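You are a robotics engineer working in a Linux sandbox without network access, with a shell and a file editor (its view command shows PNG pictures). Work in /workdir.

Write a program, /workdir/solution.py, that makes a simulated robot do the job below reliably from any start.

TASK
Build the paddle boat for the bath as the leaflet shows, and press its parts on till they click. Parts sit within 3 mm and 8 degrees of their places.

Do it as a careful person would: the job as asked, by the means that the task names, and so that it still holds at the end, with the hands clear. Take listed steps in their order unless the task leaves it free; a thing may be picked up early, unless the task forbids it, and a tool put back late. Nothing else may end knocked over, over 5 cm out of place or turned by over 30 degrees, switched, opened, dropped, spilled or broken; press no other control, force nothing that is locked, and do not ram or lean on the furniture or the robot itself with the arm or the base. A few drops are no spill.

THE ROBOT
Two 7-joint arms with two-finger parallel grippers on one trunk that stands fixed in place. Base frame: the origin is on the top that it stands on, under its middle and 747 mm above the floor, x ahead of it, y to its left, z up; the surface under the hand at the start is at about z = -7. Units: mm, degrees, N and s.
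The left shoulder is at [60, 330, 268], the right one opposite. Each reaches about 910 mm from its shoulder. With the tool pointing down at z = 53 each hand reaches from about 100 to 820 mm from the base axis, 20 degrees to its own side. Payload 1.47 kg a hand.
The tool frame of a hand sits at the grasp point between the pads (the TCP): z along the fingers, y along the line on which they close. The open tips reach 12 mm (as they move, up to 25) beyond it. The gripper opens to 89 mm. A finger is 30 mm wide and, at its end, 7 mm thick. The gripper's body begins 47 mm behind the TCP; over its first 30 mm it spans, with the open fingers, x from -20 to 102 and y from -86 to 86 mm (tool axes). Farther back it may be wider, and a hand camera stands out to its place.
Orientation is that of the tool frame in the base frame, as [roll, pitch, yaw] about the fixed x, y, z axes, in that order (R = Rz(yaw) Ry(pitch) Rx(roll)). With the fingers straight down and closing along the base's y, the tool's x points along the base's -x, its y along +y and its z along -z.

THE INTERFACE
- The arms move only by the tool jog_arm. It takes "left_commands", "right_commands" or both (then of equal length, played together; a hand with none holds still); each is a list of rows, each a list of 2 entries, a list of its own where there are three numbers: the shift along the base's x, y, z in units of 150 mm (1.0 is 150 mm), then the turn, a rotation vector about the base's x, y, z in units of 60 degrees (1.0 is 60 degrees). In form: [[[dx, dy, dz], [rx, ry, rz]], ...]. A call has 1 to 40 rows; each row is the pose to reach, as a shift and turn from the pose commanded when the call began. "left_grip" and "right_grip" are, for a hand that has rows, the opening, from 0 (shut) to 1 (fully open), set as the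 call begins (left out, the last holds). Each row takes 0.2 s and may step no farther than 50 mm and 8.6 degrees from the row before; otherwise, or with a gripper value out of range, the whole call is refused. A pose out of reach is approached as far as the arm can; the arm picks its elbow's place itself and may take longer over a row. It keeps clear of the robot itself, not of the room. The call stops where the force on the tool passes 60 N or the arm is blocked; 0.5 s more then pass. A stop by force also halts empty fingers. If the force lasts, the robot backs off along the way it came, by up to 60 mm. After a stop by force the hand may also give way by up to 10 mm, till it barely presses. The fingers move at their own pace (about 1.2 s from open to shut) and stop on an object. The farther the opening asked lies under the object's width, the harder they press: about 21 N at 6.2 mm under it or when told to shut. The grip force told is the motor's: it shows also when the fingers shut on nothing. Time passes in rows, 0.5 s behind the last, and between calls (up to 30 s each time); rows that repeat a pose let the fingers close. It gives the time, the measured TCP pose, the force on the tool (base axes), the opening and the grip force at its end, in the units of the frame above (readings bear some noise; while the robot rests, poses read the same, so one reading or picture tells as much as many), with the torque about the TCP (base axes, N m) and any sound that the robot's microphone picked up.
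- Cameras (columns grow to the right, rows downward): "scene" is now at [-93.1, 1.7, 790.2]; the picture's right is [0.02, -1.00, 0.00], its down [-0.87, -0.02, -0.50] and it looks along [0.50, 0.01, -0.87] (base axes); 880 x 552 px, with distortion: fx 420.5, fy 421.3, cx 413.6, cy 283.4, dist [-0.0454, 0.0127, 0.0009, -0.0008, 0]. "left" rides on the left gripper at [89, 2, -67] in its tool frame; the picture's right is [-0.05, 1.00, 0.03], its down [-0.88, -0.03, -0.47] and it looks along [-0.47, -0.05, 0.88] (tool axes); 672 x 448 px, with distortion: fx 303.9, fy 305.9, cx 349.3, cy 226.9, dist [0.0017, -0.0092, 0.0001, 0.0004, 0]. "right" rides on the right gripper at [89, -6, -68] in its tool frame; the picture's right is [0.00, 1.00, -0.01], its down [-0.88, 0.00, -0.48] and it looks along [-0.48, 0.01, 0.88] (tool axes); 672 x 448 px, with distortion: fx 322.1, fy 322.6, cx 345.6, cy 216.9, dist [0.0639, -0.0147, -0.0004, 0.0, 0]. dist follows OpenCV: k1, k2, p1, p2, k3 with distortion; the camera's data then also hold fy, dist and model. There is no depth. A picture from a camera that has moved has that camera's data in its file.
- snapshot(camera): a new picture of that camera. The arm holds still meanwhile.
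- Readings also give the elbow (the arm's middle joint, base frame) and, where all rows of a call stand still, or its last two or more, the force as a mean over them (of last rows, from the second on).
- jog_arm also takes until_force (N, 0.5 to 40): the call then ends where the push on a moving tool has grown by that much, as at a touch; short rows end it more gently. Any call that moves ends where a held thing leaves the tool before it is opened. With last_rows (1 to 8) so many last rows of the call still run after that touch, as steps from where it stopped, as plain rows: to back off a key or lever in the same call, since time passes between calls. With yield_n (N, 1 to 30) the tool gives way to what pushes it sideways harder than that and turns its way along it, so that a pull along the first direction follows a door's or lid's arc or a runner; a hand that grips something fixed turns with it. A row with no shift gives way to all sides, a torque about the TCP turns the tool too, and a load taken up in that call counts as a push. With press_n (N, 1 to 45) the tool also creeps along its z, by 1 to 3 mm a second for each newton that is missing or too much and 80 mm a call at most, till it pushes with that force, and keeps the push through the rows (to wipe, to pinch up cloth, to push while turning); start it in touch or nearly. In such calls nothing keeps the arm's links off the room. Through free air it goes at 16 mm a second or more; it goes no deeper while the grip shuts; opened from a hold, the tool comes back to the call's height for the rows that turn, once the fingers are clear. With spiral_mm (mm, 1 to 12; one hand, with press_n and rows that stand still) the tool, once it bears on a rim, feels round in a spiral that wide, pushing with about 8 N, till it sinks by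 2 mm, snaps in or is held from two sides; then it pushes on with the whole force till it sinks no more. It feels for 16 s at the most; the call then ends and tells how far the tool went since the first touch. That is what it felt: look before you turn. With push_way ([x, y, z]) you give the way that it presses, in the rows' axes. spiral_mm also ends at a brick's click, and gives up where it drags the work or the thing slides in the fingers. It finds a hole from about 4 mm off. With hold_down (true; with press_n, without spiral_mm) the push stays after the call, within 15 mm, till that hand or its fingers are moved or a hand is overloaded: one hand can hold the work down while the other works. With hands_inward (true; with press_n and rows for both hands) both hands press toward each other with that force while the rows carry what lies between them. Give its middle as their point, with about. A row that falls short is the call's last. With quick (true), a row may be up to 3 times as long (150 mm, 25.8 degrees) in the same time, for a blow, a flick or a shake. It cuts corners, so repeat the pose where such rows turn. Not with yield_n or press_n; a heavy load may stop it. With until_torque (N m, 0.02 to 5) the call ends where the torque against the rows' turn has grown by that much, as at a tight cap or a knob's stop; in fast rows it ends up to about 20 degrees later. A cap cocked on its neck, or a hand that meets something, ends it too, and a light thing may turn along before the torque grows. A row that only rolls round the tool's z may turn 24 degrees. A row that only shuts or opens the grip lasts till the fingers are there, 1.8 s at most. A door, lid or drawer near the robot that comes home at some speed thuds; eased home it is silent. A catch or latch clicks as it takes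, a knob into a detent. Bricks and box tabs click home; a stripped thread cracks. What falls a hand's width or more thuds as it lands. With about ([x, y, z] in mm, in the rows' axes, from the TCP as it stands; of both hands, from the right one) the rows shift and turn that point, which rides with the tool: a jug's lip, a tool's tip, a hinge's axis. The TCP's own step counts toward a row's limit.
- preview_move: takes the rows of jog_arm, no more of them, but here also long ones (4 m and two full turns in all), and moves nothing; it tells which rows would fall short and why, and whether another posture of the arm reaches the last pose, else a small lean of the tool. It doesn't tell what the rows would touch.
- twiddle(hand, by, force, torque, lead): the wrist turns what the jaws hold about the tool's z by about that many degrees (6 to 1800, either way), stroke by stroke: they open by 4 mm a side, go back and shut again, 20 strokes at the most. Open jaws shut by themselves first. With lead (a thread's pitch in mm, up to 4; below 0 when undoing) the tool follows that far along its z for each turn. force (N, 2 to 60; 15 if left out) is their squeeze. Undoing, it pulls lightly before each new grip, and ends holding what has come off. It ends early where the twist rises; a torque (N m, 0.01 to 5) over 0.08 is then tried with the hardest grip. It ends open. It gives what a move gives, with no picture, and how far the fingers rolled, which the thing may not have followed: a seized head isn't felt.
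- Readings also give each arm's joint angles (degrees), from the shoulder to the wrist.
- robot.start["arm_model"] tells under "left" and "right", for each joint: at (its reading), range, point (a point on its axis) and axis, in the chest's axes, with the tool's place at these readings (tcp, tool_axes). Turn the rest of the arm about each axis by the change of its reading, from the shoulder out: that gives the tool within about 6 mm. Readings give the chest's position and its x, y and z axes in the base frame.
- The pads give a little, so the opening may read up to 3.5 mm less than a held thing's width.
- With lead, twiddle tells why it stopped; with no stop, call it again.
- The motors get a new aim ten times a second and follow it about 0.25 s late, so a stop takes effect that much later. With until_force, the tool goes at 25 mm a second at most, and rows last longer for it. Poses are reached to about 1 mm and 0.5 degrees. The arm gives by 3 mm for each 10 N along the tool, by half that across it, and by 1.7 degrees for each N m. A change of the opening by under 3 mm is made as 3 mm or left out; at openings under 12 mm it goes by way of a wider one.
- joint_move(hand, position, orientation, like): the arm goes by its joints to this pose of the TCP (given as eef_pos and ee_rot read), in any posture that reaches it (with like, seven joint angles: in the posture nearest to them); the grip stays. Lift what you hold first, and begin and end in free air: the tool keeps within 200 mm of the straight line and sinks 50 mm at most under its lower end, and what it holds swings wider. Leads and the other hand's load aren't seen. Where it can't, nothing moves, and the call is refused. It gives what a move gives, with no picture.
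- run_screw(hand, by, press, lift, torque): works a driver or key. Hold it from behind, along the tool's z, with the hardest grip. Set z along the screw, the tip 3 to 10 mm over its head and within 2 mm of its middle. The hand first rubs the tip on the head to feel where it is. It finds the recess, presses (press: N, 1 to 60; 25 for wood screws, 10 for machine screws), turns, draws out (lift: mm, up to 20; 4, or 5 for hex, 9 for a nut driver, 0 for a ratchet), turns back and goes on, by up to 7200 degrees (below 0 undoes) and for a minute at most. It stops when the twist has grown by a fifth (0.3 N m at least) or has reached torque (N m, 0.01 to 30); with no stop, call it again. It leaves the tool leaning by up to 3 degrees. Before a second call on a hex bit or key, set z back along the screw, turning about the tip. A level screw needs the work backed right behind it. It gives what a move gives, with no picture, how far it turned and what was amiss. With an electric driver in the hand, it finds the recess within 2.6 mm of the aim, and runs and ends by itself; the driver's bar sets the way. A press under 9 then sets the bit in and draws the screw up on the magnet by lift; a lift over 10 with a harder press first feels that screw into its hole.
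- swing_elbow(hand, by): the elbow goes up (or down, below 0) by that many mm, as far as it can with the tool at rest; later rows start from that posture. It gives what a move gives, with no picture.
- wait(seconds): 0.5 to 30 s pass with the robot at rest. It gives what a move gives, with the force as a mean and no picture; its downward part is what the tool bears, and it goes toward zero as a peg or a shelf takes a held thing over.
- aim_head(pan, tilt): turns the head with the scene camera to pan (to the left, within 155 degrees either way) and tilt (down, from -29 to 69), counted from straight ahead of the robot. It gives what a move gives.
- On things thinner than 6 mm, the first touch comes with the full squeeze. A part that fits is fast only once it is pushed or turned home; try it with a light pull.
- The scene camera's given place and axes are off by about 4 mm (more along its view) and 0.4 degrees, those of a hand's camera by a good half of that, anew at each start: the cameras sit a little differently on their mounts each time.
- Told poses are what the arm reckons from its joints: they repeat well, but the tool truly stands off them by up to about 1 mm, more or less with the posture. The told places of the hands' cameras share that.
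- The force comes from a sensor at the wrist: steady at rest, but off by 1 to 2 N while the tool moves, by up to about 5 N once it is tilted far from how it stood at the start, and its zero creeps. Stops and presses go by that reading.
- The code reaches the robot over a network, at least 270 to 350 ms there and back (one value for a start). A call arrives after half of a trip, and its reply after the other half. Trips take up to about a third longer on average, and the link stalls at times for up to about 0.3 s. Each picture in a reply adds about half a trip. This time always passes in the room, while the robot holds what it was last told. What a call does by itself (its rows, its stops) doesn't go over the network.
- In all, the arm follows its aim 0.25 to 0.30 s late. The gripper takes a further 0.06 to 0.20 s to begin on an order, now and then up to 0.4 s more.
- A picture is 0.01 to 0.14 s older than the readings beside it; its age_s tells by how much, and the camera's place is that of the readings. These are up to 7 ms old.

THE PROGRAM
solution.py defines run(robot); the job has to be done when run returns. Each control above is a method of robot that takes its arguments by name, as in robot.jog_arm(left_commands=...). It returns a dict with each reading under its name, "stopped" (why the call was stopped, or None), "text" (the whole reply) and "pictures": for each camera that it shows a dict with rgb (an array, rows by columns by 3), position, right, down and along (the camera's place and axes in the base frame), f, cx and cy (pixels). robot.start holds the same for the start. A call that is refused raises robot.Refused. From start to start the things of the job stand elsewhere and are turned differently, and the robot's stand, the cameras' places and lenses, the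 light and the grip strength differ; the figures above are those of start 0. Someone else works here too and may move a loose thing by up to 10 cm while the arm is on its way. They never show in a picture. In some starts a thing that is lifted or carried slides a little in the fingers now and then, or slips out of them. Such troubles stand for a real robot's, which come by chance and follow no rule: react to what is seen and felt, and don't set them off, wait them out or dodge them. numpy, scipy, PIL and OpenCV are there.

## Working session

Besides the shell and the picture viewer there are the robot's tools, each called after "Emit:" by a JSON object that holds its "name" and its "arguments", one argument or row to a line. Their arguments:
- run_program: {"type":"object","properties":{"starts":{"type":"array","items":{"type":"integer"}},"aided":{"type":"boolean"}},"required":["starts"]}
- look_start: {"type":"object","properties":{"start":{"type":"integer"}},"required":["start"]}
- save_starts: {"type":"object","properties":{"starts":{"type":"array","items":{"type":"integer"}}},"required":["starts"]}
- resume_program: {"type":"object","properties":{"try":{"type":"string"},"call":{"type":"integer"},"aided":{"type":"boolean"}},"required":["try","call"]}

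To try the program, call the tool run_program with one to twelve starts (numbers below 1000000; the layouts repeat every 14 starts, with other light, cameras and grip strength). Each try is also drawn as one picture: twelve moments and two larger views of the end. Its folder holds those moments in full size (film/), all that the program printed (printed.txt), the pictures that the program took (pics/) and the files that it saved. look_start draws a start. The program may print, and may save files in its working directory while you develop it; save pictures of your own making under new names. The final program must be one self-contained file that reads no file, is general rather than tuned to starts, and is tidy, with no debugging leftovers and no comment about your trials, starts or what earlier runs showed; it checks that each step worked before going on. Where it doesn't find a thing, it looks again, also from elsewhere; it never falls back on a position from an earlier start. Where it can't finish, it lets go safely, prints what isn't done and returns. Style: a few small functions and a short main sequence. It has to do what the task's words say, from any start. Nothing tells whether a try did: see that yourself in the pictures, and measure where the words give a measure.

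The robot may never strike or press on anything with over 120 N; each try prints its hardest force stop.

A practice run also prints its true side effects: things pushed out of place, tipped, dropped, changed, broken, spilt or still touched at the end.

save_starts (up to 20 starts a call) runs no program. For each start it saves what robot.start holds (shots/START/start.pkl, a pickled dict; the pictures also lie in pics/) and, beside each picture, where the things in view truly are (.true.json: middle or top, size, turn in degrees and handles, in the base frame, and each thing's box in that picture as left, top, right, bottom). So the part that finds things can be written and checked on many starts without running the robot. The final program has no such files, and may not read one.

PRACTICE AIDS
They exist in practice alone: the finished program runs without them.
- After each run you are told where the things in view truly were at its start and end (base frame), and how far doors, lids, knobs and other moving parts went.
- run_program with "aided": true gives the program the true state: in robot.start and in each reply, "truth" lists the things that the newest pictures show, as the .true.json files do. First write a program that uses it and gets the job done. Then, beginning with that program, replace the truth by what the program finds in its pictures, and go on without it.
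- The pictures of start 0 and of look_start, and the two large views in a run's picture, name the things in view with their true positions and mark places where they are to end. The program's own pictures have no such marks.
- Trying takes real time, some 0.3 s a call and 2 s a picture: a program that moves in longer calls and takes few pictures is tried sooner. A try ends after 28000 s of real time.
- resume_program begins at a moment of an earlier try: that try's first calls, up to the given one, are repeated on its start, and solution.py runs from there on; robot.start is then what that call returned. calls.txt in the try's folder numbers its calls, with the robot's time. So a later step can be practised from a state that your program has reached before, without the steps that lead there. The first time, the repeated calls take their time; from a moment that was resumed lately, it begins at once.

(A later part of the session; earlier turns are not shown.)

```bash
cd /workdir && ls src dev | head -120 && wc -l src/*.py && cat build.sh && cat dev/ed.py
```

```text
dev:
all.py
base0.py
common.py
digest.py
e1.py
e2.py
e3.py
e4.py
ed.py
fake.py
measure.py
pm.py
recorder.py
refusals.py
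replay.py
t1.py
t10.py
t11.py
t12.py
t13.py
t14.py
t15.py
t16.py
t17.py
t18.py
t19.py
t2.py
t20.py
t21.py
t22.py
t23.py
t24.py
t25.py
t26.py
t27.py
t28.py
t29.py
t3.py
t30.py
t31.py
t32.py
t33.py
t34.py
t35.py
t36.py
t37.py
t38.py
t39.py
t4.py
t40.py
t41.py
t42.py
t43.py
t44.py
t45.py
t46.py
t47.py
t48.py
t49.py
t5.py
t50.py
t6.py
t7.py
t8.py
t9.py
tail_all.py
tail_probe.py
tail_survey.py
tail_x.py
trace.py

src:
a_geometry.py
b_shapes.py
c_parts.py
d_views.py
e_finding.py
f_arm.py
g_hand.py
h_bench.py
i_moving.py
j_survey.py
k_grasps.py
l_skills.py
   78 src/a_geometry.py
  100 src/b_shapes.py
  125 src/c_parts.py
  142 src/d_views.py
  142 src/e_finding.py
  134 src/f_arm.py
   95 src/g_hand.py
  166 src/h_bench.py
  106 src/i_moving.py
  198 src/j_survey.py
  193 src/k_grasps.py
  316 src/l_skills.py
 1795 total
#!/bin/sh
# build.sh [dev tail files...]
cd /workdir; cat src/*.py "$@" > solution.py; python3 -m py_compile solution.py; rm -rf __pycache__; wc -l solution.py
def sub(p,a,b):
    p=path(p); s=open(p).read(); assert a in s,(p,a); open(p,'w').write(s.replace(a,b))
def cut(p,a,b,new):
    p=path(p); s=open(p).read(); i=s.index(a); j=s.index(b,i+1) if b else len(s); open(p,'w').write(s[:i]+new+s[j:])
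def path(p):
    import glob
    return glob.glob(f'/workdir/src/{p}_*.py')[0] if len(p)==1 else p
```

```bash
cd /workdir && cat src/a_*.py src/b_*.py src/c_*.py
```

```text
"""Builds the paddle boat: finds each part by its shape, stands it up if need be, and presses it on.

Lengths are in mm. A pose is a 4x4 matrix. A part's origin is under its middle, with z up as it is
fitted and x toward the bow.
"""
import copy
import functools
import itertools
from collections import namedtuple
from contextlib import contextmanager, nullcontext, suppress

import cv2
import numpy as np
from scipy import ndimage
from scipy.optimize import least_squares
from scipy.sparse.csgraph import dijkstra
from scipy.spatial import ConvexHull, cKDTree
from scipy.spatial.distance import cdist
from scipy.spatial.transform import Rotation

HANDS = ("left", "right")
UP = np.array([0.0, 0.0, 1.0])
inverse, norm = np.linalg.inv, np.linalg.norm


class Failed(Exception):
    """A step did not work."""


# ---------------------------------------------------------------- poses

def unit(v):
    v = np.asarray(v, float)
    return v / np.maximum(norm(v, axis=-1, keepdims=True), 1e-9)


def pose(place=(0, 0, 0), turn=(0, 0, 0)):
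    """The pose at a place, turned by a rotation vector in degrees."""
    out = np.eye(4)
    out[:3, :3] = cv2.Rodrigues(np.radians(np.asarray(turn, float)))[0]
    out[:3, 3] = place
    return out


def yawed(angle):
    return pose(turn=(0, 0, angle))


def apply(at, points):
    return np.asarray(points, float) @ at[:3, :3].T + at[:3, 3]


def between(a, b):
    """The shift and the turn that lead from pose a to pose b."""
    turn = Rotation.from_matrix(b[:3, :3] @ a[:3, :3].T).as_rotvec(degrees=True)
    return b[:3, 3] - a[:3, 3], turn


def apart(a, b):
    return tuple(norm(v) for v in between(a, b))


def lean(at):
    """Degrees between a pose's z and the vertical."""
    return np.degrees(np.arccos(np.clip(at[..., 2, 2], -1, 1)))


def levelled(at):
    return pose(at[:3, 3]) @ yawed(np.degrees(np.arctan2(at[1, 0], at[0, 0])))


def grid(*axes):
    return np.stack(np.meshgrid(*axes, indexing="ij"), -1).reshape(-1, len(axes)).astype(float)


def draw_by_weight(weights, count):
    """So many indices, spread evenly by weight."""
    return np.searchsorted(np.cumsum(weights), (np.arange(count) + 0.5) / count * np.sum(weights))


# ---------------------------------------------------------------- shapes

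BLUE, RED, ORANGE, YELLOW, GREEN, WHITE, GREY, BLACK, BOARD, ANY = range(10)


def loft(core, out, profile, colour):
    """A solid as a stack of rings; each step of the profile is (offset, z) or (offset, z, colour).

    A profile that ends where it began is a hoop; any other gets flat ends.
    """
    rings = [np.c_[core + out * step[0], np.full(len(out), step[1])] for step in profile]
    colours = [step[2] if len(step) > 2 else colour for step in profile]
    if profile[0] == profile[-1]:
        return np.array(rings), colours[1:]
    ends = [np.broadcast_to(ring.mean(0), ring.shape) for ring in (rings[0], rings[-1])]
    return np.array([ends[0], *rings, ends[1]]), colours + colours[-1:]


def circle(degrees):
    return np.c_[np.cos(np.radians(degrees)), np.sin(np.radians(degrees))]


def lathe(profile, colour, x=0, y=0):
    return loft(np.array([x, y]), circle(np.arange(0, 360, 12)), profile, colour)


def block(length, width, profile, colour, corner=1.0, x=0, y=0):
    signs = np.repeat([[1, 1], [-1, 1], [-1, -1], [1, -1]], 3, 0)
    out = circle(np.add.outer([0, 90, 180, 270], [0, 45, 90]).ravel())
    core = signs * [length / 2 - corner, width / 2 - corner] + out * corner + [x, y]
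    return loft(core, signs, profile, colour)


def peg(size, low, high, chamfer=1.0):
    return [(size, low), (size, high - chamfer), (size - chamfer, high)]


def socket(size, depth):
    return [(size, depth, ANY), (size, 0, ANY)]


def arc(radius, z, across, up, degrees):
    return [(round(radius + across * c, 3), round(z + up * s, 3)) for c, s in circle(degrees)]


def moved(solid, place=(0, 0, 0), turn=(0, 0, 0)):
    return apply(pose(place, turn), solid[0]), solid[1]


class Shape:
    """The faces of some solids, with points spread over their edges and their skin."""

    def __init__(self, solids, scale=1.0):
        faces, edges = zip(*(self.mesh(rings * scale, colours) for rings, colours in solids))
        self.faces, self.normals, colours = (np.concatenate(v) for v in zip(*faces))
        start, run, sides, marked = (np.concatenate(v) for v in zip(*edges))
        corners = self.faces.reshape(-1, 3)
        self.middle = (corners.min(0) + corners.max(0)) / 2
        self.radius = norm(corners - self.middle, axis=1).max()
        self.corners = np.unique(corners.round(2), axis=0)
        length = norm(run, axis=1)
        count = np.ceil(length / np.clip(self.radius / 20, 1, 2.5)).astype(int)
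        i = np.repeat(np.arange(len(count)), count)
        share = (np.arange(len(i)) - (np.cumsum(count) - count)[i] + 0.5) / count[i]
        self.edge, self.edge_run = start[i] + run[i] * share[:, None], unit(run[i])
        self.edge_sides, self.edge_marked, self.edge_length = sides[i], marked[i], length[i] / count[i]
        self.edge_sharp = (sides[i, 0] * sides[i, 1]).sum(1) < 0.75
        self.spread_skin(colours)
        self.planes = ConvexHull(self.corners).equations

    def holds(self, points, margin=0):
        """Which points lie within the shape's convex hull."""
        return (points @ self.planes[:, :3].T + self.planes[:, 3]).max(1) < margin

    @staticmethod
    def mesh(rings, colours):
        ahead = np.roll(rings, -1, 1)
        normals = unit(np.cross(ahead[1:] - rings[:-1], rings[1:] - ahead[:-1]))
        tint = np.repeat(np.array(colours)[:, None], rings.shape[1], 1)
        faces = np.concatenate([np.stack([rings[:-1], ahead[:-1], ahead[1:]], 2),
                                np.stack([rings[:-1], ahead[1:], rings[1:]], 2)]).reshape(-1, 3, 3)
        real = norm(np.cross(faces[:, 1] - faces[:, 0], faces[:, 2] - faces[:, 0]), axis=1) > 1e-3
        own = np.r_[normals, normals].reshape(-1, 3)
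        neighbour = np.r_[np.roll(normals, 1, 0), np.roll(normals, 1, 1)].reshape(-1, 3)
        start = np.r_[rings[:-1], rings[:-1]].reshape(-1, 3)
        run = np.r_[ahead[:-1], rings[1:]].reshape(-1, 3) - start
        marked = np.r_[tint != np.roll(tint, 1, 0), np.zeros(tint.shape, bool)].ravel()
        return ((faces[real], own[real], np.r_[tint, tint].ravel()[real]),
                (start, run, np.stack([own, neighbour], 1), marked))

    def spread_skin(self, colours):
        sides = self.faces[:, 1:] - self.faces[:, :1]
        area = np.cumsum(norm(np.cross(sides[:, 0], sides[:, 1]), axis=1) / 2)
        i = np.searchsorted(area, np.arange(0, area[-1], 0.5))
        mix = np.random.default_rng(0).dirichlet([1, 1, 1], len(i))
        self.dust = np.einsum("nk,nkj->nj", mix, self.faces[i])
        some = slice(None, None, min(len(i) // 300, 50))
        self.skin, self.skin_normals, self.skin_colours = self.dust[some], self.normals[i[some]], colours[i[some]]


# ---------------------------------------------------------------- the kit, at its nominal size

def hull_solids():
    half = [(-75.2, 40), (60, 40), (95, 30), (118, 14.2)]
    deck = np.array([(x, -y) for x, y in half] + [(126.2, 0)] + half[::-1])
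    sides = [(-7.6, 0, RED), (0, 18, RED), (0, 35.2), (-0.5, 36)]
    hatch = [(0, z) for z in (36, 40.4, 41.2, 41.2, 39.7, 18)]
    rings, colours = loft(deck, (deck - [4, 0]) / [79, 40], sides + hatch, BLUE)
    limits = np.array([(39, 22.7), (39, 22.7), (38.2, 21.9), (26.3, 14.3)] + [(24.8, 12.8)] * 3)[:, None]
    rings[5:, :, :2] = np.clip(rings[5:, :, :2], -limits, limits)
    studs = [lathe(peg(4.4, 36, 44), BLUE, x, y) for x, y in ((-61.4, 22.1), (-61.4, -22.1), (66.1, 0), (103.3, 0))]
    arms = [block(54.3, 10.7, peg(0, 18.8, 29.9, 0.6), BLUE, 0.7, -99.15, y) for y in (-33.6, 33.6)]
    prongs = [block(5.3, 9, peg(0, 29.9, 46), BLUE, 1, x, y) for x in (-119.9, -105.3) for y in (-33.6, 33.6)]
    return [(rings, colours), *studs, *arms, *prongs]


def wheel_solids():
    rims = [lathe([(22, a), (27.8, a), (27.8, a + 2.6), (22, a + 2.6), (22, a)], YELLOW) for a in (-22, 19.4)]
    paddles = [moved(block(53.2, 2.6, [(0, -20.4), (0, 20.4)], YELLOW, 0.2), turn=(0, 0, a)) for a in (0, 60, 120)]
    return [moved(s, (0, 0, 27.8), (90, 0, 0)) for s in (*rims, *paddles, lathe([(4.1, -39), (4.1, 39)], WHITE))]


def porthole(radius, x, z, width):
    return moved(lathe([(radius, -width / 2 - 0.1), (radius, width / 2 + 0.1)], ANY), (x, 0, z), (90, 0, 0))


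def pennant():
    corners = np.array([(-6, 4.3), (-6, 22.6), (-30.5, 13.9)])
    return moved(loft(corners, 0 * corners, [(0, -0.4), (0, 0.4)], GREEN), turn=(90, 0, 0))


BEAK = lathe(arc(0, 28.9, 5.4, 2.2, np.arange(-75, 76, 30)), ORANGE, 9.7)
SOLIDS = {
    "hull": hull_solids(),
    "cabin": [block(86, 53, socket(-3.5, 14) + peg(0, 0, 32), WHITE, 5), lathe(peg(6.9, 32, 40), WHITE, -21),
              block(26, 30, peg(0, 32, 39), WHITE, 2, 22), *(porthole(5, x, 18.6, 53) for x in (-27, -9, 9, 27))],
    "wheel": wheel_solids(),
    "wheelhouse": [block(34, 38, socket(-3.5, 7) + peg(0, 0, 26), GREEN, 3.6),
                   block(26, 30, peg(0, 26, 32), GREEN, 2), porthole(7.2, 0, 15.5, 38)],
    "roof": [block(40, 46, socket(-6.5, 7) + [(0, 0), (0, 12), (-2.5, 14)], RED, 3)],
    "ballast": [block(48.6, 24.7, [(-1, 0)] + peg(0, 1, 31), GREY, 1.8)],
    "ring": [lathe(arc(17.2, 5.9, 4.5, 5.9, np.arange(0, 361, 20)), ORANGE)],
    "duck": [lathe(socket(4.8, 9) + [(12.5, 0), (12.5, 19), (11, 22.4)], YELLOW),
             lathe(arc(0, 30.9, 10.6, 10.6, np.arange(-60, 61, 20)), YELLOW), lathe(peg(7.5, 38.4, 44), BLUE),
             BEAK, *(lathe(arc(0, 33.9, 1.4, 1.4, np.arange(-75, 76, 30)), BLACK, 8.6, y) for y in (-5.1, 5.1))],
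    "stack": [lathe(socket(7.4, 8) + peg(12.1, 0, 40, 0.7) + peg(7.1, 40, 47), YELLOW)],
    "mast": [lathe(socket(5, 9) + peg(10.5, 0, 15.6) + [(6.1, 15.6), (6.1, 69.3)] + peg(4.1, 69.3, 80), WHITE)],
    "vent": [lathe(socket(5.5, 9) + [(8.6, 0), (8.6, 23.6)], WHITE),
             lathe([(11.3, 23.6), (11.3, 28.2), (9.9, 31.2), (4.2, 34)], ORANGE)],
    "crown": [lathe(socket(7.5, 8) + [(14.4, 0), (14.4, 14.3), (10.1, 15), (1, 15, GREY)], BLACK)],
    "flag": [lathe(socket(4.8, 9) + peg(7.9, 0, 24, 0.7), GREEN), pennant()],
    "clip": [block(27, 16, socket(-3, 8) + peg(0, 0, 15, 0.7), RED, 1.5)],
}


def faces(way, width, half, low, high, aside=0, cost=0):
    """A hold on two sides, with the jaws closing at some angle about z, or at any if that is None."""
    points = grid(np.linspace(-half, half, 9), np.linspace(low, high, 9))
    return Hold(way, pose((0, aside, 0)), width, points, cost)


def ends(length, radius):
    """A hold on the top and the bottom."""
    return Hold(0, pose(UP * length / 2, (90, 0, 0)), length, radius * circle(np.arange(0, 360, 10)))


def axle_end(side, angle):
    """A hold on one end of the wheel's axle, with the jaws closing at some angle about it."""
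    return Hold(0, pose((32 * side, 0, 27.8), (angle, 0, 0)), 8.2, grid(range(-4, 5), [0]), cost=100, slope=1)


# A hold: its angle about z, a frame along whose y the jaws close, the width between them, the points
# (x, z) that a pad can touch, a cost if it is a makeshift, and how steeply the jaws may close.
Hold = namedtuple("Hold", "way frame width points cost slope", defaults=[0, 0.45])
# A kind of part: the degrees about z after which it looks the same (0: round), each (tilt, roll) in
# which it usually rests, those that it takes only after a fall, and its holds.
Kind = namedtuple("Kind", "turn rests rare holds")
UPRIGHT, TIPPED = [(0, 0)], [(180, 0), (90, 0), (90, 90)]
KINDS = {
    "hull": Kind(360, UPRIGHT, [], [faces(90, 27.2, 8, 22, 35, aside) for aside in (-26.4, 26.4)]),
    "cabin": Kind(360, UPRIGHT, TIPPED + [(90, 180), (90, 270)], [faces(90, 53, 14, 8, 31)]),
    "wheel": Kind(180, [(tilt, 0) for tilt in (-15, 0, 15, 30)], [(54, 90)],
                  [Hold(90, pose(), 44, 26.5 * circle(np.arange(0, 360, 10)) + [0, 27.8]),
                   *(axle_end(side, angle) for side in (-1, 1) for angle in range(0, 180, 10))]),
    "wheelhouse": Kind(180, UPRIGHT, TIPPED, [faces(0, 34, 14, 3, 25), faces(90, 38, 13, 3, 25)]),
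    "roof": Kind(180, UPRIGHT, TIPPED, [faces(0, 40, 14, 1, 12), faces(90, 46, 14, 1, 12)]),
    "ballast": Kind(180, UPRIGHT, TIPPED[1:], [faces(90, 24.6, 14, 14, 30), faces(0, 48.7, 10, 14, 30)]),
    "ring": Kind(0, UPRIGHT, [], [faces(None, 42.5, 0, 4, 8)]),
    "duck": Kind(360, [(98, roll) for roll in range(0, 360, 45)] + UPRIGHT, [],
                 [faces(None, 24.8, 0, 1, 19), faces(None, 28.4, 0, 1, 19, cost=20), ends(44, 6)]),
    "stack": Kind(0, [(90, 0)] + UPRIGHT, [], [faces(None, 24, 0, 14, 39), ends(47, 6)]),
    "mast": Kind(0, [(94.7, 0)] + UPRIGHT, [],
                 [faces(None, 12.2, 0, 22, 42), faces(None, 12.2, 0, 42, 62), faces(None, 21, 0, 1, 14)]),
    "vent": Kind(0, [(83.5, 0)] + UPRIGHT, [], [faces(None, 22.8, 0, 23.6, 28.2), ends(34, 4)]),
    "crown": Kind(0, UPRIGHT, TIPPED[:2], [faces(None, 28.8, 0, 1, 14)]),
    "flag": Kind(360, [(90, 90), (90, 270)] + UPRIGHT, TIPPED[:1],
                 [faces(90, 15.8, 0, 2, 23), faces(0, 38.2, 0, 13.9, 13.9, -11.3), ends(24, 7)]),
    "clip": Kind(180, UPRIGHT, TIPPED, [faces(0, 27, 6.5, 1, 14), faces(90, 16, 12, 1, 14)]),
}

# The leaflet's steps in their order: the part, its place on the hull, over how many mm it slides on,
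# and, if it has no catch to click, how high over its place it is let go.
Step = namedtuple("Step", "name place travel drop", defaults=[0])
STEPS = [
    Step("ballast", (0, 0, 18), 23, 4),
    Step("cabin", (0, 0, 36), 13),
    Step("wheel", (-112.6, 0, 6.2), 16, 1),
    Step("clip", (-112.6, 33.6, 40), 6),
    Step("clip", (-112.6, -33.6, 40), 6),
    Step("vent", (-61.4, 22.1, 36), 8),
    Step("vent", (-61.4, -22.1, 36), 8),
    Step("stack", (-21, 0, 68), 8),
    Step("wheelhouse", (22, 0, 68), 7),
    Step("ring", (-21, 0, 68), 47, 3),
    Step("crown", (-21, 0, 108), 7),
    Step("roof", (22, 0, 94), 6),
    Step("duck", (66.1, 0, 36), 8),
    Step("mast", (103.3, 0, 36), 8),
    Step("flag", (103.3, 0, 105.3), 11),
]
FOREDECK = np.array([84.7, 0, 36])
BOARD_SIZE = np.array([670, 330, 7])
LEAFLET = Shape([moved(block(420, 297, [(0, -2), (0, 0)], ANY, y=148.5), turn=(60, 0, 0))])
```

```bash
cd /workdir && cat src/d_*.py src/e_*.py src/f_*.py
```

```text
# ---------------------------------------------------------------- pictures and edge fitting

class View:
    """An undistorted picture with its camera's pose and the things that may hide others in it."""

    def __init__(self, picture):
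        self.matrix = np.array([[picture["f"], 0, picture["cx"]],
                                [0, picture.get("fy", picture["f"]), picture["cy"]], [0, 0, 1.0]])
        self.size = np.array(picture["rgb"].shape[1::-1])
        maps = cv2.initUndistortRectifyMap(self.matrix, np.array(picture.get("dist", [0.0] * 5), float),
                                           None, self.matrix, tuple(self.size), cv2.CV_32F)
        self.rgb = cv2.remap(np.ascontiguousarray(picture["rgb"]), *maps, cv2.INTER_CUBIC,
                             borderMode=cv2.BORDER_REPLICATE)
        self.lab = cv2.GaussianBlur(cv2.cvtColor(np.float32(self.rgb) / 255, cv2.COLOR_RGB2Lab), (0, 0), 0.6)
        self.camera = pose(picture["position"])
        axes = np.c_[picture["right"], picture["down"], picture["along"]]
        self.camera[:3, :3] = Rotation.from_matrix(axes).as_matrix()
        self.open, self.robot = np.ones(self.rgb.shape[:2], bool), []
        self.colours = self.odd = self.edges = self.hand = self.tool = None

    @property
    def eye(self):
        return self.camera[:3, 3]

    def project(self, points):
        """Pixels and depths."""
        local = (points - self.eye) @ self.camera[:3, :3] @ self.matrix.T
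        depth = np.maximum(local[..., 2], 1.0)
        return local[..., :2] / depth[..., None], depth

    def read(self, image, pixels, *layer):
        at = np.clip(np.rint(pixels), 0, self.size - 1).astype(int)
        return image[(*layer, at[..., 1], at[..., 0])]

    def cover(self, bodies):
        """Leaves out the parts of the picture that some convex bodies hide."""
        self.open = np.ones(self.rgb.shape[:2], bool)
        for pixels, depth in map(self.project, bodies):
            if depth.min() > 10:
                cv2.fillConvexPoly(self.open.view(np.uint8), cv2.convexHull(np.int32(pixels)), 0)

    def shows(self, pixels):
        return ((pixels > 4) & (pixels < self.size - 5)).all(-1) & self.read(self.open, pixels)


def hidden(eye, points, things):
    """Which points lie behind one of the (shape, pose) pairs."""
    out = np.zeros(len(points), bool)
    for shape, at in things:
        origin = apply(inverse(at), eye)
        rays = apply(inverse(at), points) - origin
        near = norm(np.cross(unit(rays), shape.middle - origin), axis=1) < shape.radius
        rays = np.float32(rays[near] - 1.5 * unit(rays[near]))
        faces = shape.faces - origin
        offset = (faces[:, 0] * shape.normals).sum(1)
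        front = offset < -1e-6
        behind = rays @ np.float32(shape.normals[front] / offset[front, None]).T > 1
        for k in range(3):
            behind &= rays @ np.float32(unit(np.cross(faces[front, k], faces[front, k - 1]))).T > 0
        out[near] |= behind.any(1)
    return out


def outline(view, shape, at, others=(), most=4000, silhouette=False):
    """The edge points of a shape that show in a view, their normals in the picture, and their weights."""
    facing = np.einsum("nkj,nj->nk", shape.edge_sides, unit(apply(inverse(at), view.eye) - shape.edge))
    rim = facing[:, 0] * facing[:, 1] < 0
    i = np.flatnonzero(rim | ((facing.min(1) > 0.15) & (shape.edge_sharp | shape.edge_marked)))
    stride = 1 + len(i) // most
    i = i[::stride]
    bulge = unit(shape.edge_sides[i].sum(1))
    seen = view.shows(view.project(apply(at, shape.edge[i]))[0])
    probes = apply(at, shape.edge[i] + 0.2 * bulge)[seen]
    seen[seen] = ~hidden(view.eye, probes + silhouette * (probes - view.eye), [(shape, at), *others])
    i, bulge = i[seen], bulge[seen]
    pixels = view.project(apply(at, shape.edge[i]))[0]
    run = view.project(apply(at, shape.edge[i] + shape.edge_run[i]))[0] - pixels
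    outward = view.project(apply(at, shape.edge[i] + bulge))[0] - pixels
    across = run[:, ::-1] * [1, -1]
    normals = unit(np.where((rim & ~shape.edge_sharp)[i, None], outward, across))
    normals *= np.where((normals * outward).sum(1) < 0, -1, 1)[:, None]
    weights = stride * shape.edge_length[i] * np.abs((across * normals).sum(1))
    return shape.edge[i], normals, weights * np.where((rim | shape.edge_marked)[i], 1, 0.2)


def find_edges(view, pixels, normals, span):
    """For each pixel, how far along its normal the likeliest edge lies, and how clear it is (0 to 1)."""
    steps = np.arange(-span - 1, span + 1.01, 0.5)
    line = pixels[:, None] + steps[:, None] * normals[:, None]
    along = (normals[:, ::-1] * [1, -1])[:, None]
    strips = [cv2.remap(view.lab, np.float32(line + k * along), None, cv2.INTER_CUBIC,
                        borderMode=cv2.BORDER_REPLICATE) for k in (-1, 0, 1)]
    mean = sum(strips) / 3
    slope = norm(mean[:, 2:] - mean[:, :-2], axis=2)
    sideways = norm(strips[2] - strips[0], axis=2)[:, 2:-2] / 2
    before, here, after = slope[:, :-2], slope[:, 1:-1], slope[:, 2:]
    clear = here ** 2 / (here ** 2 + 9) * ((here >= before) & (here > after) & (sideways < 0.6 * here))
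    best = np.arange(len(line)), (clear * here ** 0.3 * np.exp(-(steps[2:-2] / span) ** 2)).argmax(1)
    bend = np.minimum(before[best] + after[best] - 2 * here[best], -1e-6)
    return steps[2:-2][best[1]] + np.clip((before[best] - after[best]) / bend / 4, -0.25, 0.25), clear[best]


def fit(views, shape, at, doubt, others=(), spans=(6, 4, 2.5, 2), frame=None, focus=None, silhouette=False):
    """Moves a shape till its edges lie on those of the views; gives its pose and the share that agree.

    doubt: how far it may be off, as shift (3), turn (3) and size (in percent) in the given frame.
    focus: a point of the shape around which the edges count most.
    """
    frame = pose(apply(at, shape.middle)) if frame is None else frame
    local, free = inverse(frame) @ at, np.flatnonzero(doubt)
    basis = np.eye(7)[free] * np.array(doubt, float)[free, None]

    def placed(x):
        v = x @ basis
        return frame @ pose(v[:3], v[3:6]) @ np.diag([1 + v[6] / 100] * 3 + [1]) @ local

    def misses(x):
        now = placed(x)
        return np.concatenate([(v.project(apply(now, p))[0] * n).sum(1) - aim for v, p, n, aim in pairs])

    x = np.zeros(len(free))
    for span in spans:
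        pairs, weights, clarity = [], [], []
        for view in views:
            points, normals, weight = outline(view, shape, placed(x), others, silhouette=silhouette)
            if len(points) > 8:
                pixels = view.project(apply(placed(x), points))[0]
                offset, clear = find_edges(view, pixels, normals, span)
                pairs.append((view, points, normals, (pixels * normals).sum(1) + offset))
                weights.append(weight if focus is None else weight / (1 + ((points - focus) ** 2).sum(1) / 900))
                clarity.append(clear)
        if not pairs:
            return at, 0.0
        weights, clarity = np.concatenate(weights), np.concatenate(clarity)
        for _ in range(4):
            miss = misses(x)
            slopes = np.array([(misses(x + d) - miss) / 1e-3 for d in np.eye(len(x)) * 1e-3])
            trust = 0.3 * weights * clarity / (1 + (miss / (0.35 * span)) ** 2) ** 2
            x = x - np.linalg.solve((slopes * trust) @ slopes.T + np.eye(len(x)), (slopes * trust) @ miss + x)
    return placed(x), np.average(clarity * np.exp(-misses(x) ** 2 / 1.5), weights=weights + 1e-9)


# ---------------------------------------------------------------- finding things

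BOARD_TINT = np.array([0.92, 1.0, 0.95])
MAP_X, MAP_Y = np.arange(-40, 1080, 4), np.arange(-900, 900, 4)


def within(value, low, high, soft):
    return np.clip(np.minimum(value - low, high - value) / soft + 0.5, 0, 1)


def board_tint(views, middle):
    """The board's colour in one camera: the least red of the dull colours round a point on it."""
    points = middle + grid(range(-200, 201, 8), range(-200, 201, 8), [0])
    seen = [(view, view.project(points)[0]) for view in views]
    rgb = np.concatenate([view.read(cv2.blur(view.rgb, (5, 5)), at[view.shows(at)]) for view, at in seen]) + 1.0
    rgb = rgb[(rgb.min(1) > 0.65 * rgb.max(1)) & (rgb.min(1) > 45) & (rgb.max(1) < 245)]
    if len(rgb) < 300:
        return BOARD_TINT
    rgb = rgb[np.argsort(rgb[:, 0] / rgb[:, 1:].mean(1))[len(rgb) // 10:len(rgb) // 2]]
    return np.median(rgb / rgb[:, 1:2], axis=0)


def classify(view, tint):
    """Gives a view its maps of the kit's colours and of edges in eight directions."""
    rgb = np.float32((cv2.GaussianBlur(view.rgb, (0, 0), 0.8) + 1.0) / tint)
    hue, sat, value = cv2.split(cv2.cvtColor(rgb * np.float32(BOARD_TINT), cv2.COLOR_RGB2HSV))
    hue = (hue + 60) % 360 - 60
    board = within(np.ptp(np.log(cv2.blur(rgb, (5, 5))), axis=2), -1, 0.1, 0.04) * (value > 35) * view.open
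    value /= np.median(value[board > 0.5]) if board.mean() > 0.05 else 0.7 * np.median(value)
    warm = (hue > 10) & (hue < 55) & (sat > 0.15)
    vivid = within(sat, 0.35, 2, 0.15)
    if warm.mean() > 0.08:
        vivid *= within(np.hypot((hue - np.median(hue[warm])) / 7, (sat - np.median(sat[warm])) / 0.13), 1, 99, 0.6)
    pale = within(sat, -1, 0.17, 0.08)
    view.colours = np.uint8(255 * np.array([
        within(hue, 197, 245, 10) * within(sat, 0.2, 2, 0.1), within(hue, -30, 19, 8) * within(sat, 0.3, 2, 0.15),
        within(hue, 11, 38, 6) * vivid, within(hue, 37, 68, 6) * vivid,
        within(hue, 80, 140, 10) * within(sat, 0.22, 2, 0.1), pale * within(value, 1.2, 9, 0.3),
        pale * np.maximum(within(value, 1.12, 1.9, 0.2), 0.7 - 0.3 * board),
        within(value, -1, 0.55, 0.3) * within(sat * value, -1, 0.12, 0.08), board * within(value, 0.4, 1.5, 0.2)]))
    ground = cv2.resize(cv2.medianBlur(view.rgb[::4, ::4].copy(), 31), tuple(view.size))
    contrast = ((view.lab - cv2.cvtColor(np.float32(ground) / 255, cv2.COLOR_RGB2Lab)) ** 2) @ [1, 3, 3]
    view.odd = np.float16(contrast / (contrast + 400))
    across, down = (cv2.Sobel(view.lab, -1, *order, scale=1 / 8) for order in ((1, 0), (0, 1)))
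    slopes = np.array([((np.float32(c) * across + np.float32(s) * down) ** 2).sum(2)
                       for c, s in circle(np.arange(8) * 22.5)])
    edges = np.uint8(255 * slopes / (slopes + 4 * np.roll(slopes, 4, 0) + 12))
    view.edges = np.array([cv2.dilate(layer, np.ones((3, 3))) for layer in edges])


def plan_view(views, images, z):
    """The mean of one image for each view, as seen from straight above the level z."""
    points, total, weight = grid(MAP_X, MAP_Y, [z]), 0, 1e-3
    for view, image in zip(views, images):
        pixels = view.project(points)[0]
        trust = view.shows(pixels) * (300 / norm(points - view.eye, axis=1)) ** 3
        total, weight = total + trust * view.read(image, pixels) / 255, weight + trust
    return (total / weight).reshape(len(MAP_X), -1)


def blobs(views, shape, z):
    """Places where a patch of a shape's colours stands out, and how clearly."""
    colours = np.flatnonzero(np.bincount(shape.skin_colours)[:BOARD] > 0.08 * len(shape.skin))
    size = shape.radius / 4
    shown = plan_view(views, [view.colours[colours].max(0) * (view.odd if size < 20 else 1) for view in views], z)
    shown = ndimage.grey_closing(np.sqrt(shown), 6)
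    peaks = ndimage.gaussian_filter(shown, size / 3) - ndimage.gaussian_filter(shown, size)
    i, j = np.nonzero((peaks == ndimage.maximum_filter(peaks, int(min(size, 7)) * 2 + 1)) & (peaks > 0.04))
    return np.c_[MAP_X[i], MAP_Y[j], np.full(len(i), z)], peaks[i, j]


def colour_share(view, shape, at, offsets, others=()):
    """For some offsets in the picture, how much of a shape's visible skin has its colour."""
    points = apply(at, shape.skin)
    facing = (shape.skin_normals @ at[:3, :3].T * unit(view.eye - points)).sum(1)
    rarity = np.bincount(shape.skin_colours)[shape.skin_colours] ** -0.5
    i = draw_by_weight(facing * (facing > 0.3) * (shape.skin_colours != ANY) * rarity, 48)
    i = i[view.shows(view.project(points[i])[0]) & ~hidden(view.eye, points[i], [(shape, at), *others])]
    hits = view.read(view.colours, view.project(points[i])[0] + offsets[:, None], shape.skin_colours[i])
    return (hits.sum(1) / 255 + 0.5) / (len(i) + 1)


def edge_share(view, shape, at, offsets):
    """For some offsets in the picture, how much of a shape's outline lies near like edges."""
    points, normals, weights = outline(view, shape, at, most=90)
    way = np.rint(np.arctan2(normals[:, 1], normals[:, 0]) * 8 / np.pi).astype(int) % 8
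    hits = view.read(view.edges, view.project(apply(at, points))[0] + offsets[:, None], way)
    return hits @ weights / (255 * weights.sum() + 1)


def resting(shape, turned, place):
    """The pose in which a shape, turned so, rests with its middle over a place."""
    corners, middle = apply(turned, shape.corners), apply(turned, shape.middle)
    return pose(place - np.array([*middle[:2], corners[:, 2].min()])) @ turned


def guesses(views, part, rests, place, levels):
    """The likeliest few poses of a part that rests near a place, on one of some levels."""
    shape, found = part.shape, []
    steps = np.linspace(-1, 1, 17) * (8 + 0.45 * shape.radius)
    shifts = grid(steps, steps, np.subtract(levels, levels[0]))
    for tilt, roll in rests:
        turn = 360 if tilt % 180 and (roll or part.name != "wheel") else part.kind.turn
        for yaw in np.arange(0, turn or 1, np.clip(450 // shape.radius, 5, 15)):
            at = resting(shape, yawed(yaw) @ pose(turn=(0, tilt, 0)) @ yawed(roll), [*place[:2], levels[0]])
            middle, score = apply(at, shape.middle), 0
            for view in views:
                offsets = view.project(middle + shifts)[0] - view.project(middle)[0]
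                score += edge_share(view, shape, at, offsets) * (0.3 + colour_share(view, shape, at, offsets))
            found.append((score.max(), pose(shifts[score.argmax()]) @ at))
    found.sort(key=lambda pair: -pair[0])
    distinct = []
    for score, at in found:
        if score > 0.8 * found[0][0] and len(distinct) < 4 and all(apart(at, other)[1] > 25 for other in distinct):
            distinct.append(at)
    return distinct


Match = namedtuple("Match", "share at")
NO_MATCH, SURE = Match(0, None), 0.55


def best_match(matches):
    return max(matches, key=lambda match: match.share, default=NO_MATCH)


def refine(views, shape, at, others, doubt=(4, 4, 2, 6, 6, 8, 0), **options):
    """Fits a shape and tells how well its edges and colours agree."""
    at, share = fit(views, shape, at, doubt, others, **options)
    lengths = [outline(view, shape, at, others)[2].sum() for view in views]
    colours = [colour_share(view, shape, at, np.zeros((1, 2)), others)[0] for view in views]
    return Match(share * np.interp(np.dot(colours, lengths) / max(sum(lengths), 60), [0.1, 0.5, 1], [0, 0.9, 1]), at)


def best_views(views, point, radius, others, count=3):
    """The nearest views that show most of a disc round a point."""
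    probes = point + 0.7 * radius * unit(grid([-1, 0, 1], [-1, 0, 1], [0]))
    shown = [np.mean(view.shows(view.project(probes)[0]) & ~hidden(view.eye, probes, others)) for view in views]
    worth = [share ** 2 / norm(view.eye - point) for view, share in zip(views, shown)]
    return [views[i] for i in np.argsort(worth)[::-1] if shown[i] > 0.4][:count]


# ---------------------------------------------------------------- arm and gripper models

class Arm:
    """Kinematics of one arm, for many postures (in degrees) at once."""

    def __init__(self, model, chest):
        self.zero = np.array(model["at"], float)
        self.low, self.high = np.array(model["range"], float).T + [[5], [-5]]
        self.points = apply(chest, model["point"])
        self.axes = unit(model["axis"]) @ chest[:3, :3].T
        self.tool = pose(model["tcp"])
        self.tool[:3, :3] = Rotation.from_matrix(np.transpose(model["tool_axes"])).as_matrix()
        self.tool = chest @ self.tool
        self.shoulder = self.points[0]

    def forward(self, postures):
        """Tool poses, and the places and axes of the joints."""
        angles = np.radians(np.atleast_2d(postures) - self.zero)[..., None, None]
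        turn, shift = np.tile(np.eye(3), (len(angles), 1, 1)), 0
        points, axes = [], []
        for k, (point, axis) in enumerate(zip(self.points, self.axes)):
            points.append(turn @ point + shift)
            axes.append(turn @ axis)
            spin = np.cross(np.eye(3), axis)
            turn = turn @ (np.eye(3) + np.sin(angles[:, k]) * spin + (1 - np.cos(angles[:, k])) * (spin @ spin))
            shift = points[-1] - turn @ point
        tools = np.tile(np.eye(4), (len(angles), 1, 1))
        tools[:, :3, :3], tools[:, :3, 3] = turn, shift
        return tools @ self.tool, np.stack(points, 1), np.stack(axes, 1)

    def first_guess(self, tools, swivel):
        """Postures that face the given tool poses."""
        out = tools[:, :3, 3] - 200 * tools[:, :3, 2] - self.shoulder
        postures = np.tile([0.0, 15, swivel, 110, 0, 55, 0], (len(tools), 1))
        postures[:, 0] = np.degrees(np.arctan2(out[:, 1], out[:, 0])) * np.sign(self.axes[0, 2])
        now, _, axes = self.forward(postures)
        rest = Rotation.from_matrix(tools[:, :3, :3] @ now[:, :3, :3].transpose(0, 2, 1)).as_quat()
        postures[:, 6] = np.degrees(2 * np.arctan2((rest[:, :3] * axes[:, 6]).sum(1), rest[:, 3]))
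        return postures

    def solve(self, tools, postures=None, swivel=0):
        """Postures for some tool poses, near given ones or with the elbow up, and by how much they miss."""
        fresh = postures is None
        postures = self.first_guess(tools, swivel) if fresh else np.array(np.atleast_2d(postures), float)
        ease = np.array([1, 1, 0.15, 1, 1, 1, 1])
        for damping in np.geomspace(80, 4, 22 if fresh else 10):
            now, points, axes = self.forward(postures)
            twist = np.cross(now[:, :3, :3], tools[:, :3, :3], axis=1).sum(2) / 2
            miss = np.c_[tools[:, :3, 3] - now[:, :3, 3], 300 * twist]
            slopes = np.dstack([np.cross(axes, now[:, None, :3, 3] - points), 300 * axes]) * ease[:, None]
            pull = np.linalg.solve(slopes.transpose(0, 2, 1) @ slopes + damping ** 2 * np.eye(6), miss[..., None])
            postures += np.clip(np.degrees(slopes @ pull)[..., 0] * ease, -25, 25)
            if fresh:
                postures[:, 6] = (postures[:, 6] + 180) % 360 - 180
            postures[:, :6] = np.clip(postures, self.low, self.high)[:, :6]
        beyond = np.abs(postures - np.clip(postures, self.low, self.high)).max(1)
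        return postures, norm(miss, axis=1) + 5 * beyond

    def balls(self, postures, width):
        """Balls (x, y, z, radius) that cover the arm: the column's four first, the gripper's seven last."""
        tools, points, axes = self.forward(postures)
        shoulder, _, upper, elbow, wrist, _, flange = points.transpose(1, 0, 2)
        forearm = axes[:, 4] * ((wrist - elbow) * axes[:, 4]).sum(1, keepdims=True)
        knob = flange - axes[:, 6] * ((flange - wrist) * axes[:, 6]).sum(1, keepdims=True)
        balls = [(shoulder - k * UP, 64) for k in (240, 160, 80, 0)]
        balls += [(shoulder + k * axes[:, 1], 74) for k in (-55, 55)]
        balls += [(shoulder + k * (upper - shoulder), 70) for k in (0.3, 0.55, 0.8)]
        balls += [(elbow + k * axes[:, 3], 60) for k in (-50, 50)]
        balls += [(wrist - k * forearm, 56) for k in (0.8, 0.6, 0.4, 0.2)]
        balls += [(wrist, 68), (knob, 52), ((knob + flange) / 2, 50), (flange, 48)]
        gripper = [(0, 0, -120, 70), (0, 0, -60, 65), (85, 0, -80, 50)]
        gripper += [(0, side * width / 2, z, 35 - z) for z in (-20, 10) for side in (-1, 1)]
        balls += [(tools[:, :3] @ [x, y, z, 1], radius) for x, y, z, radius in gripper]
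        return np.stack([np.c_[at, np.full(len(at), radius)] for at, radius in balls], 1)

    def drawn_back(self, tools):
        """Tool poses drawn back so that fingers which are under a part or at an arm's foot can go straight up."""
        at_foot = norm(np.abs(tools[..., :2, 3]) - np.abs(self.shoulder[:2]), axis=-1) < 145
        out = tools.copy()
        out[..., 3] -= tools[..., 2] * np.maximum(16 * np.abs(tools[..., 2, 1]), 45 * at_foot)[..., None]
        return out

    def strain(self, postures):
        """A cost that grows toward the joints' limits, a stretched or folded elbow and a straight wrist."""
        slack = np.minimum(postures - self.low, self.high - postures)
        elbow, wrist = postures[:, 3], postures[:, 5]
        return (20 * np.exp(-np.maximum(slack, 0) / 6).sum(1) + 0.02 * np.maximum(50 - elbow, 0) ** 2
                + 0.03 * np.abs(postures[:, [2, 4]]).sum(1) + 4 * np.exp(-(wrist / 10) ** 2))


def fingertip(width):
    """How far the fingers reach beyond the TCP at some opening."""
    return np.sqrt(55 ** 2 - (width / 2 - 9) ** 2) - 30


def hand_boxes(width, opening):
    """Boxes (lower and upper corners) round the half y > 0 of a hand whose jaws move between two widths."""
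    inner, outer, tip = width / 2, opening / 2, fingertip(min(max(18, width), opening))
    return np.array([[(-15.5, inner, tip - 18), (15.5, outer + 7.5, tip)],
                     [(-15.5, inner, tip - 36), (15.5, outer + 11, tip - 18)],
                     [(-15.5, inner, tip - 50), (15.5, outer + 22, tip - 36)],
                     [(-18, inner, -77), (18, outer + 42, tip - 50)],
                     [(-22, 0, -77), (22, 52, -47)],
                     [(-43, 0, -160), (43, 57, -77)],
                     [(0, 0, -112), (108, 30, -52)]])


def box_corners(boxes):
    """The corners of some boxes and of their mirror images."""
    corners = boxes[:, :1] + grid([0, 1], [0, 1], [0, 1]) * (boxes[:, 1:] - boxes[:, :1])
    return np.r_[corners, corners * [1, -1, 1]]


def box_points(boxes):
    """Points all over some boxes and their mirror images, closer together on small ones."""
    points = []
    for low, high in boxes:
        counts = np.ceil((high - low) / np.clip((high - low).max() / 6, 4, 12)).astype(int) + 1
        shares = grid(*(np.linspace(0, 1, count) for count in counts))
        points.append(low + shares[(shares[:, 0] % 1 == 0) | (shares[:, 2] == 1)] * (high - low))
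    return np.concatenate(points + [half * [1, -1, 1] for half in points])


def finger_plate(width, tip, corner, near, far):
    plate = block(width, tip + 40, [(0, -abs(far - near) / 2), (0, abs(far - near) / 2)], BLACK, corner, y=tip / 2 - 20)
    return moved(plate, (0.3, (near + far) / 2, -1.8), (90, 0, 0))


FULL_OPENING, PAD_GIVE = 88.8, 0.6
OPEN_FINGERS = Shape([finger_plate(width, tip, corner, side * near, side * far) for side in (-1, 1)
                      for width, tip, corner, near, far in
                      ((29, 12.3, 2.4, 44.4, 46.1), (30.7, 13, 2.2, 46.1, 51.6), (30.7, -3.9, 0.3, 51.6, 52.3))])
```

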